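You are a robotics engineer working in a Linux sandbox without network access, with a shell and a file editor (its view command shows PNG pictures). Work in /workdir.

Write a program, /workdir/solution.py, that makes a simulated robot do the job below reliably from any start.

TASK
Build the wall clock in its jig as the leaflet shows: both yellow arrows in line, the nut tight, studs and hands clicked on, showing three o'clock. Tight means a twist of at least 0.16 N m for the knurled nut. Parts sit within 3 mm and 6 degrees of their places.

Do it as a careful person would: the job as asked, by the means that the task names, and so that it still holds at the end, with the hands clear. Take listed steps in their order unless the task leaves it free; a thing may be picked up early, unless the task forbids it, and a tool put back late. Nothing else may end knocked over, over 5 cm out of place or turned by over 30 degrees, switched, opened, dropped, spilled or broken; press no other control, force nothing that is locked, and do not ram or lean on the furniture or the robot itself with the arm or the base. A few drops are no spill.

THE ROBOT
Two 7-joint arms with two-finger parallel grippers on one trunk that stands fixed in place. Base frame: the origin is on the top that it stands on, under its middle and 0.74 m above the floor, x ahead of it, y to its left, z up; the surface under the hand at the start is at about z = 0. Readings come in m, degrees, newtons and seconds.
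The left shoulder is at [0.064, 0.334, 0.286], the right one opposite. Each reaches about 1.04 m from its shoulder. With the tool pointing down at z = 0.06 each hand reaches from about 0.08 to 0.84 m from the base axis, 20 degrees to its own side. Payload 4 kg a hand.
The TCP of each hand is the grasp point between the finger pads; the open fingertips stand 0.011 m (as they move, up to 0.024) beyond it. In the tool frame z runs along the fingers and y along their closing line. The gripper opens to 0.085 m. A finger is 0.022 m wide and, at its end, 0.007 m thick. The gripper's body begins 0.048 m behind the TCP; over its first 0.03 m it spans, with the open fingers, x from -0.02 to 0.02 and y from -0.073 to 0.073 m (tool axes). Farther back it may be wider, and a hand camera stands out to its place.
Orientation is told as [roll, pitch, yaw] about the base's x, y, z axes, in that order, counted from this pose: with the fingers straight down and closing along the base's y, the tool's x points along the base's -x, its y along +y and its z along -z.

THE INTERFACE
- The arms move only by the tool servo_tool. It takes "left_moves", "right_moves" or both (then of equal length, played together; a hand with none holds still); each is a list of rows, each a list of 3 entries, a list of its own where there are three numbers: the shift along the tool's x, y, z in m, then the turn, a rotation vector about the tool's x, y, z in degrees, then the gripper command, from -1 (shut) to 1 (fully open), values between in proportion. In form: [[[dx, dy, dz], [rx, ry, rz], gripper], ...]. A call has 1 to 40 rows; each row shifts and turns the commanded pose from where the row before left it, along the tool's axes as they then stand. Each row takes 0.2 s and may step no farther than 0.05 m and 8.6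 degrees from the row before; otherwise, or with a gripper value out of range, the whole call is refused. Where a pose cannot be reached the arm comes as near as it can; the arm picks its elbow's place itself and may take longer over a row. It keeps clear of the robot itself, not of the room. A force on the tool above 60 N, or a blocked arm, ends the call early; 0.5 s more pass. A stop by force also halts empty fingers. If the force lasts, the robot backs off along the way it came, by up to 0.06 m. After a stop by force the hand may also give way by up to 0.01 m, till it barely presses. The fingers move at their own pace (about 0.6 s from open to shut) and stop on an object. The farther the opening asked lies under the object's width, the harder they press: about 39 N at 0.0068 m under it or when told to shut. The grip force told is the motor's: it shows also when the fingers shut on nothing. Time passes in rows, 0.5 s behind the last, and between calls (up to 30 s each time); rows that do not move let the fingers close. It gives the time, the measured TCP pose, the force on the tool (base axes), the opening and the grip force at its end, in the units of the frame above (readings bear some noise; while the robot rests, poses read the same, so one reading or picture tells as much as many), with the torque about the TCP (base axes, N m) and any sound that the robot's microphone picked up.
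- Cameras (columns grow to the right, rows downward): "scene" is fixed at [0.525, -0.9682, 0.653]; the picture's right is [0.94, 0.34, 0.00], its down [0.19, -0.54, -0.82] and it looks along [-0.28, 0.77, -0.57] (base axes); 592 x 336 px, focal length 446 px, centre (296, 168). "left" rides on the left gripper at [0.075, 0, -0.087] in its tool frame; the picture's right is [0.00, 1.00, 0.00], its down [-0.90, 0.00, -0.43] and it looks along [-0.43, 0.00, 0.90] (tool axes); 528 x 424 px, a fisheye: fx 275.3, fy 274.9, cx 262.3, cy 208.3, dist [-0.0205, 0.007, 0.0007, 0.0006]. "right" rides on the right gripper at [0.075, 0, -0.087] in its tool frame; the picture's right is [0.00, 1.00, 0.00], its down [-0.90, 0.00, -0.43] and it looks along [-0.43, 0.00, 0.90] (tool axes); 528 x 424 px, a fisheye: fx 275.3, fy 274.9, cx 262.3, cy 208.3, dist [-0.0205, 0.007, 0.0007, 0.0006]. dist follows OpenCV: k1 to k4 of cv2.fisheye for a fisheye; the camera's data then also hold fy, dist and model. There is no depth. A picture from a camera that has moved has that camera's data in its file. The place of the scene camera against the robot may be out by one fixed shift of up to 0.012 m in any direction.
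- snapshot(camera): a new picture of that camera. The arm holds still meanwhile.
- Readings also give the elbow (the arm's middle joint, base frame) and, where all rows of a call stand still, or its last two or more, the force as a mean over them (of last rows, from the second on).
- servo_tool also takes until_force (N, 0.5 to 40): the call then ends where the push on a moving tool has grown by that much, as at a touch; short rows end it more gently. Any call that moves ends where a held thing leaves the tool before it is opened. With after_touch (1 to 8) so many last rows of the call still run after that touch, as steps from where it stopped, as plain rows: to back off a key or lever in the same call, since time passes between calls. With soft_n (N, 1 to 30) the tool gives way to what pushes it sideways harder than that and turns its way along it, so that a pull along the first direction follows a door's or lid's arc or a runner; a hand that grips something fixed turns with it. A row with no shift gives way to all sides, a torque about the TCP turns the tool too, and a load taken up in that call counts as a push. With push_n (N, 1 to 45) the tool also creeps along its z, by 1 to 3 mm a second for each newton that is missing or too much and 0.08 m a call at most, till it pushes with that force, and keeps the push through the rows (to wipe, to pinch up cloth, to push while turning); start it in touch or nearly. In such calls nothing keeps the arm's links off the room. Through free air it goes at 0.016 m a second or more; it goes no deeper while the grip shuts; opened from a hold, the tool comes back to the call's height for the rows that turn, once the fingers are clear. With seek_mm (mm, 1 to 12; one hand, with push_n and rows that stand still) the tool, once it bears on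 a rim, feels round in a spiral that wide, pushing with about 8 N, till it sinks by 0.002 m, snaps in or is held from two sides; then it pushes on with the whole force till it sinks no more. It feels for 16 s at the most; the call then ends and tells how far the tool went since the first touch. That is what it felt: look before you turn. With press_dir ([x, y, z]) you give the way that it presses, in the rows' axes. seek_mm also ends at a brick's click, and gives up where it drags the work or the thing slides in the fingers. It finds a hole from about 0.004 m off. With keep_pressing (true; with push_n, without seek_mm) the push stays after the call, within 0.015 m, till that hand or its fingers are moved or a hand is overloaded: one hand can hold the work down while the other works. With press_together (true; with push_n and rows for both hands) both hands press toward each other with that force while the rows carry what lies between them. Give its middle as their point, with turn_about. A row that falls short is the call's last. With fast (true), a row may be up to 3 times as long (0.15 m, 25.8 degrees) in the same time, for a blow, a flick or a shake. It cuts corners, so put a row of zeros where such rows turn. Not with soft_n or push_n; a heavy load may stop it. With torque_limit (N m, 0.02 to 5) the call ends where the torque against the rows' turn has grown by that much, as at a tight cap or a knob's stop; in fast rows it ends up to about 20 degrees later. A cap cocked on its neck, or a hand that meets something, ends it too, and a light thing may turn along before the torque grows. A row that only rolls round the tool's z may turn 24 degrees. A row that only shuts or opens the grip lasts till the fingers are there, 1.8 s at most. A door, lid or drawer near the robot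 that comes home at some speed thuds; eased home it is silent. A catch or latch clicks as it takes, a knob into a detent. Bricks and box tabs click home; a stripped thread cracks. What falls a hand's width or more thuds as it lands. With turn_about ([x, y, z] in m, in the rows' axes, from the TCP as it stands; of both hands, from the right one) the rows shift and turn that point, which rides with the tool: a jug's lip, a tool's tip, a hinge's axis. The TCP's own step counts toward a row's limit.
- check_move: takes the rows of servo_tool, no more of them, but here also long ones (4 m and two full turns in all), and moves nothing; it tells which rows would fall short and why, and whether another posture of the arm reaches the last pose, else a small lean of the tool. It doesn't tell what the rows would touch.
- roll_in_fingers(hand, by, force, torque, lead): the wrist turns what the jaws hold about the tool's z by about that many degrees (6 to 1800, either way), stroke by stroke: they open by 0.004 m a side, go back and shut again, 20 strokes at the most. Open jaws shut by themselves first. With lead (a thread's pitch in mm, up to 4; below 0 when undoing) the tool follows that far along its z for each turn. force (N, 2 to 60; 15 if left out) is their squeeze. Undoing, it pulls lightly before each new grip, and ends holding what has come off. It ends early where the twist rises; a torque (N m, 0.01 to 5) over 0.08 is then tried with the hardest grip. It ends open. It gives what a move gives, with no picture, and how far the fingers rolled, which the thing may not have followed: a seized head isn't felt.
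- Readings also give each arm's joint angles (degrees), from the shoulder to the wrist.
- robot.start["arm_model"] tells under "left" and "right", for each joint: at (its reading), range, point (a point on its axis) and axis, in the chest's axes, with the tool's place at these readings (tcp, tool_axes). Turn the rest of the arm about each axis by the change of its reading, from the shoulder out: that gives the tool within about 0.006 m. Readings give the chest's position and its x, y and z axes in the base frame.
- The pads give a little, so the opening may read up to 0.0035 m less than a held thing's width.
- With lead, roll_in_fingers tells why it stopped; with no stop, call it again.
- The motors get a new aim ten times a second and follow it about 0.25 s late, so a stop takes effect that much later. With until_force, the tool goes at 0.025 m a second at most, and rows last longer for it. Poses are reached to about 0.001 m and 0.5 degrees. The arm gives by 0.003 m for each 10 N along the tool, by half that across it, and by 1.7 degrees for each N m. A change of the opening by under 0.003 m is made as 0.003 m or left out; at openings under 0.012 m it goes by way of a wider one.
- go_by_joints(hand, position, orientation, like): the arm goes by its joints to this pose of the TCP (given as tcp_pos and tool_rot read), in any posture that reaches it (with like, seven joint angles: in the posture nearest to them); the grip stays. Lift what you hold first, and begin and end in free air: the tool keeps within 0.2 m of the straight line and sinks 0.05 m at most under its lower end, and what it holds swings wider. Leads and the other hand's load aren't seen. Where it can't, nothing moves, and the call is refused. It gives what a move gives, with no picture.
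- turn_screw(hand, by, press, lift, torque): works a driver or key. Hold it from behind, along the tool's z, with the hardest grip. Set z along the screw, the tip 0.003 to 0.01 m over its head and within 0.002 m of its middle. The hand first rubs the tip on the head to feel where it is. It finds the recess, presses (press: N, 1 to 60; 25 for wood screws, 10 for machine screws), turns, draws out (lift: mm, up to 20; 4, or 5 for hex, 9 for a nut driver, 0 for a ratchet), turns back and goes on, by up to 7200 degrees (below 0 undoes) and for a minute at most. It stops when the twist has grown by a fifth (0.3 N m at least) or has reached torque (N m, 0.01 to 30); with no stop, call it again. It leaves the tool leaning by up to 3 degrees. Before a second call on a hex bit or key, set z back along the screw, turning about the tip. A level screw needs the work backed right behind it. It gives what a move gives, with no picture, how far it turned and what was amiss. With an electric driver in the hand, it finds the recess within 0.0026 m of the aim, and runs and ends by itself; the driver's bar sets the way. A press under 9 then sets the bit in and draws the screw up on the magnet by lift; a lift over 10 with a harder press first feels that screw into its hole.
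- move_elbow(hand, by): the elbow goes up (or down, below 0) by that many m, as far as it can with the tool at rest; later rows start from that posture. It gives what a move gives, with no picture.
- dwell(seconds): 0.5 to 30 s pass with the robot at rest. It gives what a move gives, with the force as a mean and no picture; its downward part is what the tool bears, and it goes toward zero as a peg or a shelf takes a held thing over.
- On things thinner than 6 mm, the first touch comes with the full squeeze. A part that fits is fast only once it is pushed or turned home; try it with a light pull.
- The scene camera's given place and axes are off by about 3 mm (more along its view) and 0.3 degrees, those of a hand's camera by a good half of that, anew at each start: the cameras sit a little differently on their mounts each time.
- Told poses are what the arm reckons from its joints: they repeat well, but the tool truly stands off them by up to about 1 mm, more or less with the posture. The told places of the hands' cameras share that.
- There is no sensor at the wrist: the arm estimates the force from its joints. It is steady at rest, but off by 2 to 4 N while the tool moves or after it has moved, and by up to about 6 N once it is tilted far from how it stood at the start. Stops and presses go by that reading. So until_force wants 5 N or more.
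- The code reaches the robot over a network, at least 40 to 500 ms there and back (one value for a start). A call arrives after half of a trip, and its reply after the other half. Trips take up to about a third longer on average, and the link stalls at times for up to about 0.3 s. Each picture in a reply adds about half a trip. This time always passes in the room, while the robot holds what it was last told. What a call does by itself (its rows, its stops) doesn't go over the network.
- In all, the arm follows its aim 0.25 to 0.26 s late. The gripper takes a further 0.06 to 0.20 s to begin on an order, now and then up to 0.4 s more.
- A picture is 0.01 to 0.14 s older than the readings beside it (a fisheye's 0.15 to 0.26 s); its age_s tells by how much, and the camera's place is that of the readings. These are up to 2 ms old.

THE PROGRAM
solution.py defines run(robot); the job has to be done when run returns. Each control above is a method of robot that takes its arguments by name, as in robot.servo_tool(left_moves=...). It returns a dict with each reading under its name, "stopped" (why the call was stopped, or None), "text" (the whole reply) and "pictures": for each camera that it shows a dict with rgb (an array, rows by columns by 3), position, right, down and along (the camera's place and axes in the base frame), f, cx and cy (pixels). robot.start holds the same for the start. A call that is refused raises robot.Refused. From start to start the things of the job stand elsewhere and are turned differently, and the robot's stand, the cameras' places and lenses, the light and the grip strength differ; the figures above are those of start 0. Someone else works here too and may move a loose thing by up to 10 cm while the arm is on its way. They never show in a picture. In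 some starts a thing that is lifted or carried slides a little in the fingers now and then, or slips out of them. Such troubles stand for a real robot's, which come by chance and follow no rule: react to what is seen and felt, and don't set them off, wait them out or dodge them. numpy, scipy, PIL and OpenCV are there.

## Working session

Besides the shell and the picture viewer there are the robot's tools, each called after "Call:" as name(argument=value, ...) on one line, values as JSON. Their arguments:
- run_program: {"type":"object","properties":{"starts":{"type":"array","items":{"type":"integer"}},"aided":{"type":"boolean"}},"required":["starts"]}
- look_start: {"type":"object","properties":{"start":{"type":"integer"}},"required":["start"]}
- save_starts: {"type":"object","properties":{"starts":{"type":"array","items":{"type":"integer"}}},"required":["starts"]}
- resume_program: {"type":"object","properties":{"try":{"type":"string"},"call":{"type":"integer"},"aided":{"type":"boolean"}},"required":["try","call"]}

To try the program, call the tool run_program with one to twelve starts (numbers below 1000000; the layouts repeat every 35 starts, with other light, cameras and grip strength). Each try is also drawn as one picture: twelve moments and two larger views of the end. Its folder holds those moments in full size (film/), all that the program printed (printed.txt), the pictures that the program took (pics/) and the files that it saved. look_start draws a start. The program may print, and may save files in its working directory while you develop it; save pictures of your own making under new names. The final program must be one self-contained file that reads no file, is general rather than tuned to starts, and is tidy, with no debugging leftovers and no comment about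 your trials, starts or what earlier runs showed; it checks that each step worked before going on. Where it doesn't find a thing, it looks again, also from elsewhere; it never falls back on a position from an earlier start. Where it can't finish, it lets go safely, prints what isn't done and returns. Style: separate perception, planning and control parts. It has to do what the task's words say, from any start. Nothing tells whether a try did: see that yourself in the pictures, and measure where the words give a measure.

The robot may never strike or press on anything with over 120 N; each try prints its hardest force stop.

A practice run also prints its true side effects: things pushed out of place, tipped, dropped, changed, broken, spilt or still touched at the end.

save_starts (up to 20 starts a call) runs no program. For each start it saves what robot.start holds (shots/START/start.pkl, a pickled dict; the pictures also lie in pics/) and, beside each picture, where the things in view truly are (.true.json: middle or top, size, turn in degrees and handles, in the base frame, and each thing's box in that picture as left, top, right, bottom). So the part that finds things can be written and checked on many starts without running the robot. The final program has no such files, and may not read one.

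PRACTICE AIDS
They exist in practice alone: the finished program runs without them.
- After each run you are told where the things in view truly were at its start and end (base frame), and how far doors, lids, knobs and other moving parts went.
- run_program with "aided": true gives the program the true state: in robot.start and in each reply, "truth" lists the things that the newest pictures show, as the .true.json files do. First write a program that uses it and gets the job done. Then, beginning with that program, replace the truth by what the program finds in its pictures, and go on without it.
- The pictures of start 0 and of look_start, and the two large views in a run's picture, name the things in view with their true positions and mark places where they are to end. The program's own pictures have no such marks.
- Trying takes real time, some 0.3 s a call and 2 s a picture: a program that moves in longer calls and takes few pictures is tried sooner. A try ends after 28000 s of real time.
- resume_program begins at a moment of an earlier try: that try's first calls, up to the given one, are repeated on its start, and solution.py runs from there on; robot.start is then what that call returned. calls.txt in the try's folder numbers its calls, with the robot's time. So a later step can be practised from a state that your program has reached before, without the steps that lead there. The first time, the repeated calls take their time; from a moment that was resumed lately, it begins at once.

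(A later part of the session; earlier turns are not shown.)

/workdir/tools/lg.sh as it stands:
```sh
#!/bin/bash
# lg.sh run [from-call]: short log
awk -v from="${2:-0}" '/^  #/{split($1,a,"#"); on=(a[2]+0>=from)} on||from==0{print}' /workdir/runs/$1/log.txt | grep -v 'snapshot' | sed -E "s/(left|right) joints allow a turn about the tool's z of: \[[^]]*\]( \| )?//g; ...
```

```bash
cd /workdir && grep -a '^>' runs/033_start0/log.txt
```

```text
> cwd /workdir/runs/033_start0 0
> probe y 5 0 hit True above tip 6.8 d 6.2 F [1.8, -1.1, 2.1]
> probe y 7.5 0 hit True above tip 6.5 d 6.6 F [0.7, -2.7, 0.9]
> probe y 9 0 hit True above tip 6.7 d 9.7 F [0.1, -1.4, 1.4]
> probe y 11 0 hit True above tip 9.5 d 11.7 F [-0.2, -1.8, -0.5]
> probe y 12.5 0 hit True above tip 34.2 d 13.4 F [2.4, -2.7, 1.6]
> probe y 14 0 hit True above tip 39.3 d 14.5 F [-0.2, -2.0, 1.0]
> probe y 15.5 0 hit True above tip 40.2 d 16.1 F [-0.2, -1.3, 1.0]
> probe y 17 0 hit True above tip 40.6 d 16.8 F [-1.7, -1.2, 2.0]
> probe y 19 0 hit True above tip 41.6 d 18.2 F [1.6, -2.5, 0.6]
> probe y 22 0 hit False above tip 43.1 d 22.0 F [2.5, -3.1, 2.2]
> probe y 25 0 hit False above tip 43.2 d 25.2 F [0.4, -2.4, 0.9]
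> probe y 28 0 hit False above tip 43.3 d 28.2 F [0.3, -0.8, 1.2]
> probe y 31 0 hit False above tip 42.8 d 30.5 F [0.7, -0.1, 2.0]
> probe y 34 0 hit False above tip 42.5 d 34.4 F [-0.6, -2.3, 0.6]
> probe y 9 10 hit True above tip 6.7 d 9.1 F [0.6, -2.4, 1.6]
> probe y 12 10 hit True above tip 37.3 d 12.4 F [1.1, -1.6, -0.2]
> probe y 15 10 hit True above tip 40.1 d 15.1 F [0.1, -2.4, 0.9]
> probe y 9 13 hit True above tip 40.0 d 9.9 F [-1.1, -2.2, 2.2]
> probe y 12 13 hit True above tip 41.0 d 12.5 F [2.1, -2.7, 0.9]
> probe y 15 13 hit False above tip 43.1 d 14.7 F [-0.5, -2.5, 0.2]
> probe y 20 13 hit False above tip 42.7 d 20.0 F [-1.0, -0.9, 1.5]
> probe y 20 17 hit False above tip 42.3 d 19.9 F [0.8, -1.2, 0.7]
> probe x 10 0 hit True above tip 0.9 d 9.6 F [0.3, -2.4, 1.4]
> probe x 11.5 0 hit True above tip 41.7 d 11.5 F [1.2, -0.6, 0.4]
> probe x 12.5 0 hit True above tip 22.8 d 12.5 F [-1.2, -1.4, 0.9]
> probe x 14 0 hit False above tip 43.5 d 14.4 F [0.4, -1.9, 0.6]
> probe x 16 0 hit False above tip 43.2 d 16.1 F [-0.7, -2.4, 1.1]
> probe x 18 0 hit False above tip 42.7 d 18.2 F [0.9, -1.3, 0.6]
> probe x 20 0 hit False above tip 42.1 d 20.1 F [1.9, -1.3, 0.2]
> probe x 5 15 hit True above tip 7.3 d 5.4 F [0.8, -2.5, 1.4]
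> probe x 7 15 hit True above tip 39.7 d 7.0 F [-1.6, -3.0, 2.0]
> probe x 9 15 hit True above tip 40.8 d 9.3 F [-0.1, -1.8, 2.1]
> probe x 11 15 hit False above tip 42.9 d 11.5 F [1.4, -1.4, 1.5]
> probe x 13 15 hit False above tip 42.4 d 13.3 F [0.0, -1.4, 2.0]
> probe x 15 15 hit False above tip 42.6 d 15.3 F [1.0, -2.8, 1.5]
> probe x 18 15 hit False above tip 44.5 d 16.9 F [2.0, -2.0, -0.4]
```

```bash
cd /workdir && tools/lg.sh 032_start106 256 250 | head -16; echo; grep -a -A40 '^  #790 ' runs/032_start115/log.txt | grep -av TEXT | cut -c1-290 | head -40
```

```text
 #256 dwell {'seconds': 0.5} t=473.2 
> confirm v0257 True white stud@[ 3.5 -111.8 9. ] tilt 109 yaw -99.1 tr 0.58 cpu 0.2
 #258 {} t=474.3 r n=1 p=[ 409.3 -241.5 67.7] r=[-16.5, -29.7, 129.4] F=[0.1, 1.4, -1.9] w=0.0188 g=0.1 
 #259 {'until_force': 8.0} t=477.9 r n=15 p=[ 405.4 -216.4 32.6] r=[-16.5, -29.8, 129.4] F=[0.5, 1.4, -0.8] w=0.0188 g=0.1 
 #260 {'until_force': 6.0} t=480.1 r n=6 p=[ 405.2 -216.4 29.3] r=[-16.5, -29.8, 129.4] F=[0.5, 1.1, -1.3] w=0.0188 g=0.3 STOP6
 #261 {} t=481.1 r n=1 p=[ 405.2 -216.4 29.2] r=[-16.5, -29.8, 129.3] F=[0.4, 1.4, -2.1] w=0.0123 g=24.8 
 #262 {} t=482.1 r n=2 p=[ 404.4 -216.4 79.9] r=[-16.4, -29.7, 129.3] F=[0.8, 1.4, -2.3] w=0.0123 g=24.8 
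!! Setback: the white stud can't be put down as it is held. (call 262)
 #263 {} t=483.2 r n=2 p=[ 405.2 -216.5 109.4] r=[-16.5, -29.7, 129.4] F=[1.1, 0.6, -2.4] w=0.0123 g=25.0 
!! Setback: the white stud can't be put down as it is held. (call 263)
 #264 {} t=484.4 r n=2 p=[ 405. -216.6 139.6] r=[-16.4, -29.7, 129.3] F=[-0.1, 0.6, -2.5] w=0.0123 g=24.7 
!! Setback: the white stud can't be put down as it is held. (call 264)
 #265 {} t=485.4 r n=2 p=[ 405.3 -216.1 169.1] r=[-16.4, -29.9, 129.3] F=[0.6, 1.8, -1.5] w=0.0123 g=24.6 
!! Setback: the white stud can't be put down as it is held. (call 265)
!! Setback: the white stud can't be put down as it is held. (call 265)
!! ABORT repeated

  #790 servo_tool {} t=1698.8 l n=1 p=[175.5 -71.1  65.6] r=[-0.2, -31.0, 60.3] F=[0.5, 1.0, -3.1] w=0.024 g=0.0 q=[93 50 11 86 10 70 31] 
  #791 servo_tool {'until_force': 8.0} t=1702.5 l n=15 p=[187.5 -50.1  29.6] r=[-0.1, -31.0, 60.3] F=[1.5, -0.4, -3.8] w=0.024 g=0.1 q=[91 52 11 91 11 63 30] 
  #792 servo_tool {'until_force': 6.0} t=1704.4 l n=6 p=[187.6 -50.1  26. ] r=[-0.1, -31.0, 60.3] F=[1.5, 0.2, -1.0] w=0.024 g=0.1 q=[91 52 11 91 11 62 30] 
  #793 servo_tool {} t=1706.3 l n=1 p=[186.8 -50.6  26.5] r=[0.0, -30.9, 60.2] F=[1.3, -0.9, 0.5] w=0.0119 g=36.9 q=[91 52 11 91 11 62 30] 
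  #794 servo_tool {} t=1707.4 l n=2 p=[187.7 -49.7  74.5] r=[0.0, -31.0, 60.2] F=[-0.1, 1.2, -4.8] w=0.0119 g=36.9 q=[92 47 12 91 10 68 32] 
  #795 go_by_joints {} t=1714.0 l n=0 p=[221.  213.5 317.8] r=[11.9, -37.2, 115.9] F=[0.1, -2.0, -3.8] w=0.0119 g=37.0 q=[ 21  16 -24 100   6 104  12] 
  #796 go_by_joints {} t=1719.2 l n=0 p=[ 86.9   0.1 167.8] r=[26.5, 23.5, 100.9] F=[1.5, -1.2, -1.4] w=0.0119 g=37.3 q=[  4  25 -64 138 -31  19  50] 
  #797 go_by_joints {} t=1724.1 l n=0 p=[ 263.8 -248.   166. ] r=[34.4, 25.4, 169.6] F=[-0.5, -0.9, -1.8] w=0.0119 g=37.0 q=[ 43  39 -43 111 -74 -26  33] 
  REFUSED go_by_joints it found no way there; nothing moved {'position': [0.215, -0.207, 0.096], 'orientation': [26.497, 35.564, -133.861], 'like': [83.6, 55.332, -22.31, 81.006, -117.394, -76.59, 10.268]}
  #798 go_by_joints {} t=1726.4 l n=0 p=[ 283.3 -258.   120.2] r=[29.5, 26.3, -159.8] F=[1.0, 1.6, -1.9] w=0.0119 g=37.3 q=[ 63  47 -32  96 -96 -51  21] 
  REFUSED go_by_joints it found no way there; nothing moved {'position': [0.215, -0.207, 0.096], 'orientation': [26.497, 35.564, -133.861], 'like': [83.6, 55.332, -22.31, 81.006, -117.394, -76.59, 10.268]}
  #799 go_by_joints {} t=1728.1 l n=0 p=[ 259.9 -237.7  103.9] r=[27.4, 30.0, -146.2] F=[-0.9, 1.5, -3.6] w=0.0119 g=36.5 q=[  73   51  -28   88 -106  -64   15] 
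  REFUSED go_by_joints it found no way there; nothing moved {'position': [0.215, -0.207, 0.096], 'orientation': [26.497, 35.564, -133.861], 'like': [83.6, 55.332, -22.31, 81.006, -117.394, -76.59, 10.268]}
!! Setback: go_by_joints was refused: it found no way there; nothing moved. (call 799)
  #800 servo_tool {} t=1729.5 l n=2 p=[ 260.8 -237.9  133.8] r=[27.4, 30.0, -146.2] F=[-1.0, 0.7, -3.7] w=0.0119 g=36.7 q=[  73   48  -29   88 -108  -66   19] 
!! Setback: the white stud can't be put down as it is held. (call 800)
  #801 servo_tool {} t=1730.8 l n=2 p=[ 260.6 -237.9  164. ] r=[27.4, 29.9, -146.2] F=[-0.5, 0.9, -3.5] w=0.0119 g=37.2 q=[  72   46  -30   86 -111  -68   23] 
!! Setback: the white stud can't be put down as it is held. (call 801)
!! Setback: the white stud can't be put down as it is held. (call 801)
!! Setback: the white stud can't be put down as it is held. (call 801)
!! Setback: the white stud can't be put down as it is held. (call 801)
!! ABORT repeated
!! END 1730.8 cpu 214.952202491 MB 188
  REFUSED go_by_joints it found no way there; nothing moved {'position': [0.229, -0.431, 0.287], 'orientation': [53.366, 28.326, 168.539], 'like': [66.103, 38.334, -14.991, 85.505, -55.406, -1.736, 9.25]}
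  #802 go_by_joints {} t=1734.5 l n=0 p=[ 281.1 -397.1  252.3] r=[52.4, 23.9, -161.4] F=[2.9, 2.2, -3.1] w=0.0119 g=36.5 q=[ 69  42 -23  86 -84 -35  17] 
  REFUSED go_by_joints it found no way there; nothing moved {'position': [0.229, -0.431, 0.287], 'orientation': [53.366, 28.326, 168.539], 'like': [66.103, 38.334, -14.991, 85.505, -55.406, -1.736, 9.25]}
  #803 go_by_joints {} t=1736.4 l n=0 p=[ 257.8 -431.9  283.1] r=[56.5, 25.6, -175.1] F=[1.7, -1.2, -1.7] w=0.0119 g=37.0 q=[ 68  40 -18  86 -70 -18  13] 
  #804 go_by_joints {} t=1738.1 l n=0 p=[ 229.2 -431.   287.2] r=[53.5, 28.3, 168.8] F=[0.3, -0.3, -2.9] w=0.0119 g=37.3 q=[ 66  38 -15  86 -55  -2   9] 
  #805 go_by_joints {} t=1742.6 l n=0 p=[ 305.5 -103.6  202.3] r=[0.3, -0.1, 123.6] F=[-0.6, -0.5, -2.8] w=0.0119 g=37.1 q=[60 31  0 85  0 64 -4] 
  #806 dwell {'seconds': 0.5} t=1743.8 
  #807 snapshot {'camera': 'left'} t=None 
```

```bash
cd /workdir && grep -a -A24 '^  #1186 ' runs/032_start114/log.txt | grep -av TEXT | cut -c1-290; grep -a '^> move' runs/032_start114/log.txt | tail -3;  grep -a '^> move' runs/032_start115/log.txt | tail -3
```

```text
  #1186 servo_tool {} t=2827.2 r n=1 p=[-19.5 236.2  66.1] r=[0.1, -31.3, 3.2] F=[-1.4, -1.0, 0.2] w=0.0272 g=0.1 q=[ 93  66 -47  68  68  89  37] 
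  #1187 servo_tool {'until_force': 8.0} t=2831.1 r n=15 p=[  3.5 237.4  28.2] r=[0.1, -31.3, 3.2] F=[-1.1, -1.3, 1.0] w=0.0272 g=0.1 q=[ 91  68 -45  71  70  85  36] 
  #1188 servo_tool {'until_force': 6.0} t=2833.2 r n=6 p=[  2.9 237.6  26.1] r=[0.1, -31.3, 3.2] F=[-1.5, -1.9, 4.3] w=0.0272 g=0.7 q=[ 91  69 -45  70  70  85  36] 
  #1189 servo_tool {} t=2834.9 r n=1 p=[  2.1 238.1  26.5] r=[0.2, -31.0, 3.1] F=[-2.1, -2.1, 5.3] w=0.016 g=21.1 q=[ 91  68 -45  71  70  84  36] 
  #1190 servo_tool {} t=2836.2 r n=2 p=[  2.8 237.7  73.2] r=[0.0, -30.8, 3.2] F=[-1.5, -1.2, -0.5] w=0.016 g=20.7 q=[ 90  65 -47  70  68  88  38] 
  #1191 go_by_joints {} t=2840.2 r n=0 p=[-28.6 151.6 265.3] r=[8.2, -11.5, -43.5] F=[-0.7, -0.5, 0.3] w=0.016 g=20.8 q=[ 88  36 -37  74  32  87  12] 
  #1192 go_by_joints {} t=2843.2 r n=0 p=[ 59.3  71.5 673.1] r=[15.0, 44.6, -75.2] F=[-1.8, 0.1, -1.2] w=0.016 g=20.6 q=[ 72 -10 -16  63   1  80  10] 
  REFUSED go_by_joints it found no way there; nothing moved {'position': [-0.048, -0.382, 0.953], 'orientation': [175.569, 67.851, 77.972], 'like': [61.282, -55.662, 8.227, 52.744, -27.988, 73.359, 6.935]}
  #1193 go_by_joints {} t=2846.4 r n=0 p=[  40.4 -110.1  859.3] r=[22.1, 77.3, -74.5] F=[-1.0, 0.4, -2.6] w=0.016 g=21.5 q=[ 89 -31 -12  58  15  77  -8] 
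  REFUSED go_by_joints it found no way there; nothing moved {'position': [-0.048, -0.382, 0.953], 'orientation': [175.569, 67.851, 77.972], 'like': [61.282, -55.662, 8.227, 52.744, -27.988, 73.359, 6.935]}
  #1194 go_by_joints {} t=2849.1 r n=0 p=[  31.6 -237.6  914.4] r=[-167.1, 87.1, 95.8] F=[-2.3, -0.4, -3.0] w=0.016 g=20.6 q=[ 74 -43  -1  55  -8  75   0] 
  REFUSED go_by_joints it found no way there; nothing moved {'position': [-0.048, -0.382, 0.953], 'orientation': [175.569, 67.851, 77.972], 'like': [61.282, -55.662, 8.227, 52.744, -27.988, 73.359, 6.935]}
!! Setback: go_by_joints was refused: it found no way there; nothing moved. (call 1194)
!! Setback: the white stud can't be put down as it is held. (call 1194)
!! Setback: the white stud can't be put down as it is held. (call 1194)
!! Setback: the white stud can't be put down as it is held. (call 1194)
!! Setback: the white stud can't be put down as it is held. (call 1194)
!! Setback: the white stud can't be put down as it is held. (call 1194)
!! ABORT repeated
!! END 2849.1 cpu 339.183790963 MB 186
  #1195 go_by_joints {} t=2853.7 r n=0 p=[157.6 114.3 663.3] r=[-34.5, 37.6, -148.5] F=[-1.3, 0.7, -1.3] w=0.016 g=21.0 q=[ 70  -7  -4  66  -5  72 -31] 
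  #1196 go_by_joints {} t=2856.8 r n=0 p=[208.8 176.6 203. ] r=[0.1, 0.0, -174.2] F=[-1.8, -0.7, -0.4] w=0.016 g=20.9 q=[ 74  34   0  78   0  68 -68] 
  #1197 dwell {'seconds': 0.5} t=2858.2 
  #1198 snapshot {'camera': 'right'} t=None 
> move white stud@[ 169.5 -190.9    6.6] tilt 0 yaw -3.1 tr 0.63 -> stud at 10 right cost 0.9 slant 0 spare 6.0 w 11.8
> move minute hand@[  -1.  -171.4    8.2] tilt 0 yaw -86.2 tr 0.72 -> rest 0 left cost 3.0 slant 0 spare 3.5 w 14.0
> move white stud@[-230.1   57.3    6. ] tilt 90 yaw 92.5 tr 0.37 -> rest None right cost 4.2 slant 90 spare 6.0 w 15.5
> move white stud@[-32.1 150.8   6.4] tilt 0 yaw 103.3 tr 0.58 -> stud at 7 left cost 0.8 slant 0 spare 6.0 w 11.8
> move white stud@[161.3 -57.7   6.1] tilt 90 yaw -16.0 tr 0.55 -> rest None left cost 0.5 slant 102 spare 6.0 w 11.8
> move white stud@[-26.6 155.4   5.9] tilt 90 yaw -164.9 tr 0.60 -> rest 0 left cost 5.2 slant 59 spare 6.0 w 11.8
```

```bash
cd /workdir; wc -l src/*; ls runs | tail -20
```

```text
   272 src/10_geometry.py
   200 src/20_models.py
   173 src/30_camera.py
   261 src/40_finding.py
   266 src/50_scene.py
   311 src/60_kinematics.py
   427 src/65_grasps.py
   176 src/70_control.py
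   135 src/80_crew.py
   152 src/82_search.py
   356 src/85_handling.py
   100 src/90_job.py
  2829 total
026_start4
026_start5
027_start20
028_start10
029_start10
030_start10
031_start10
032_start105
032_start106
032_start107
032_start108
032_start109
032_start110
032_start111
032_start112
032_start113
032_start114
032_start115
032_start116
033_start0
```

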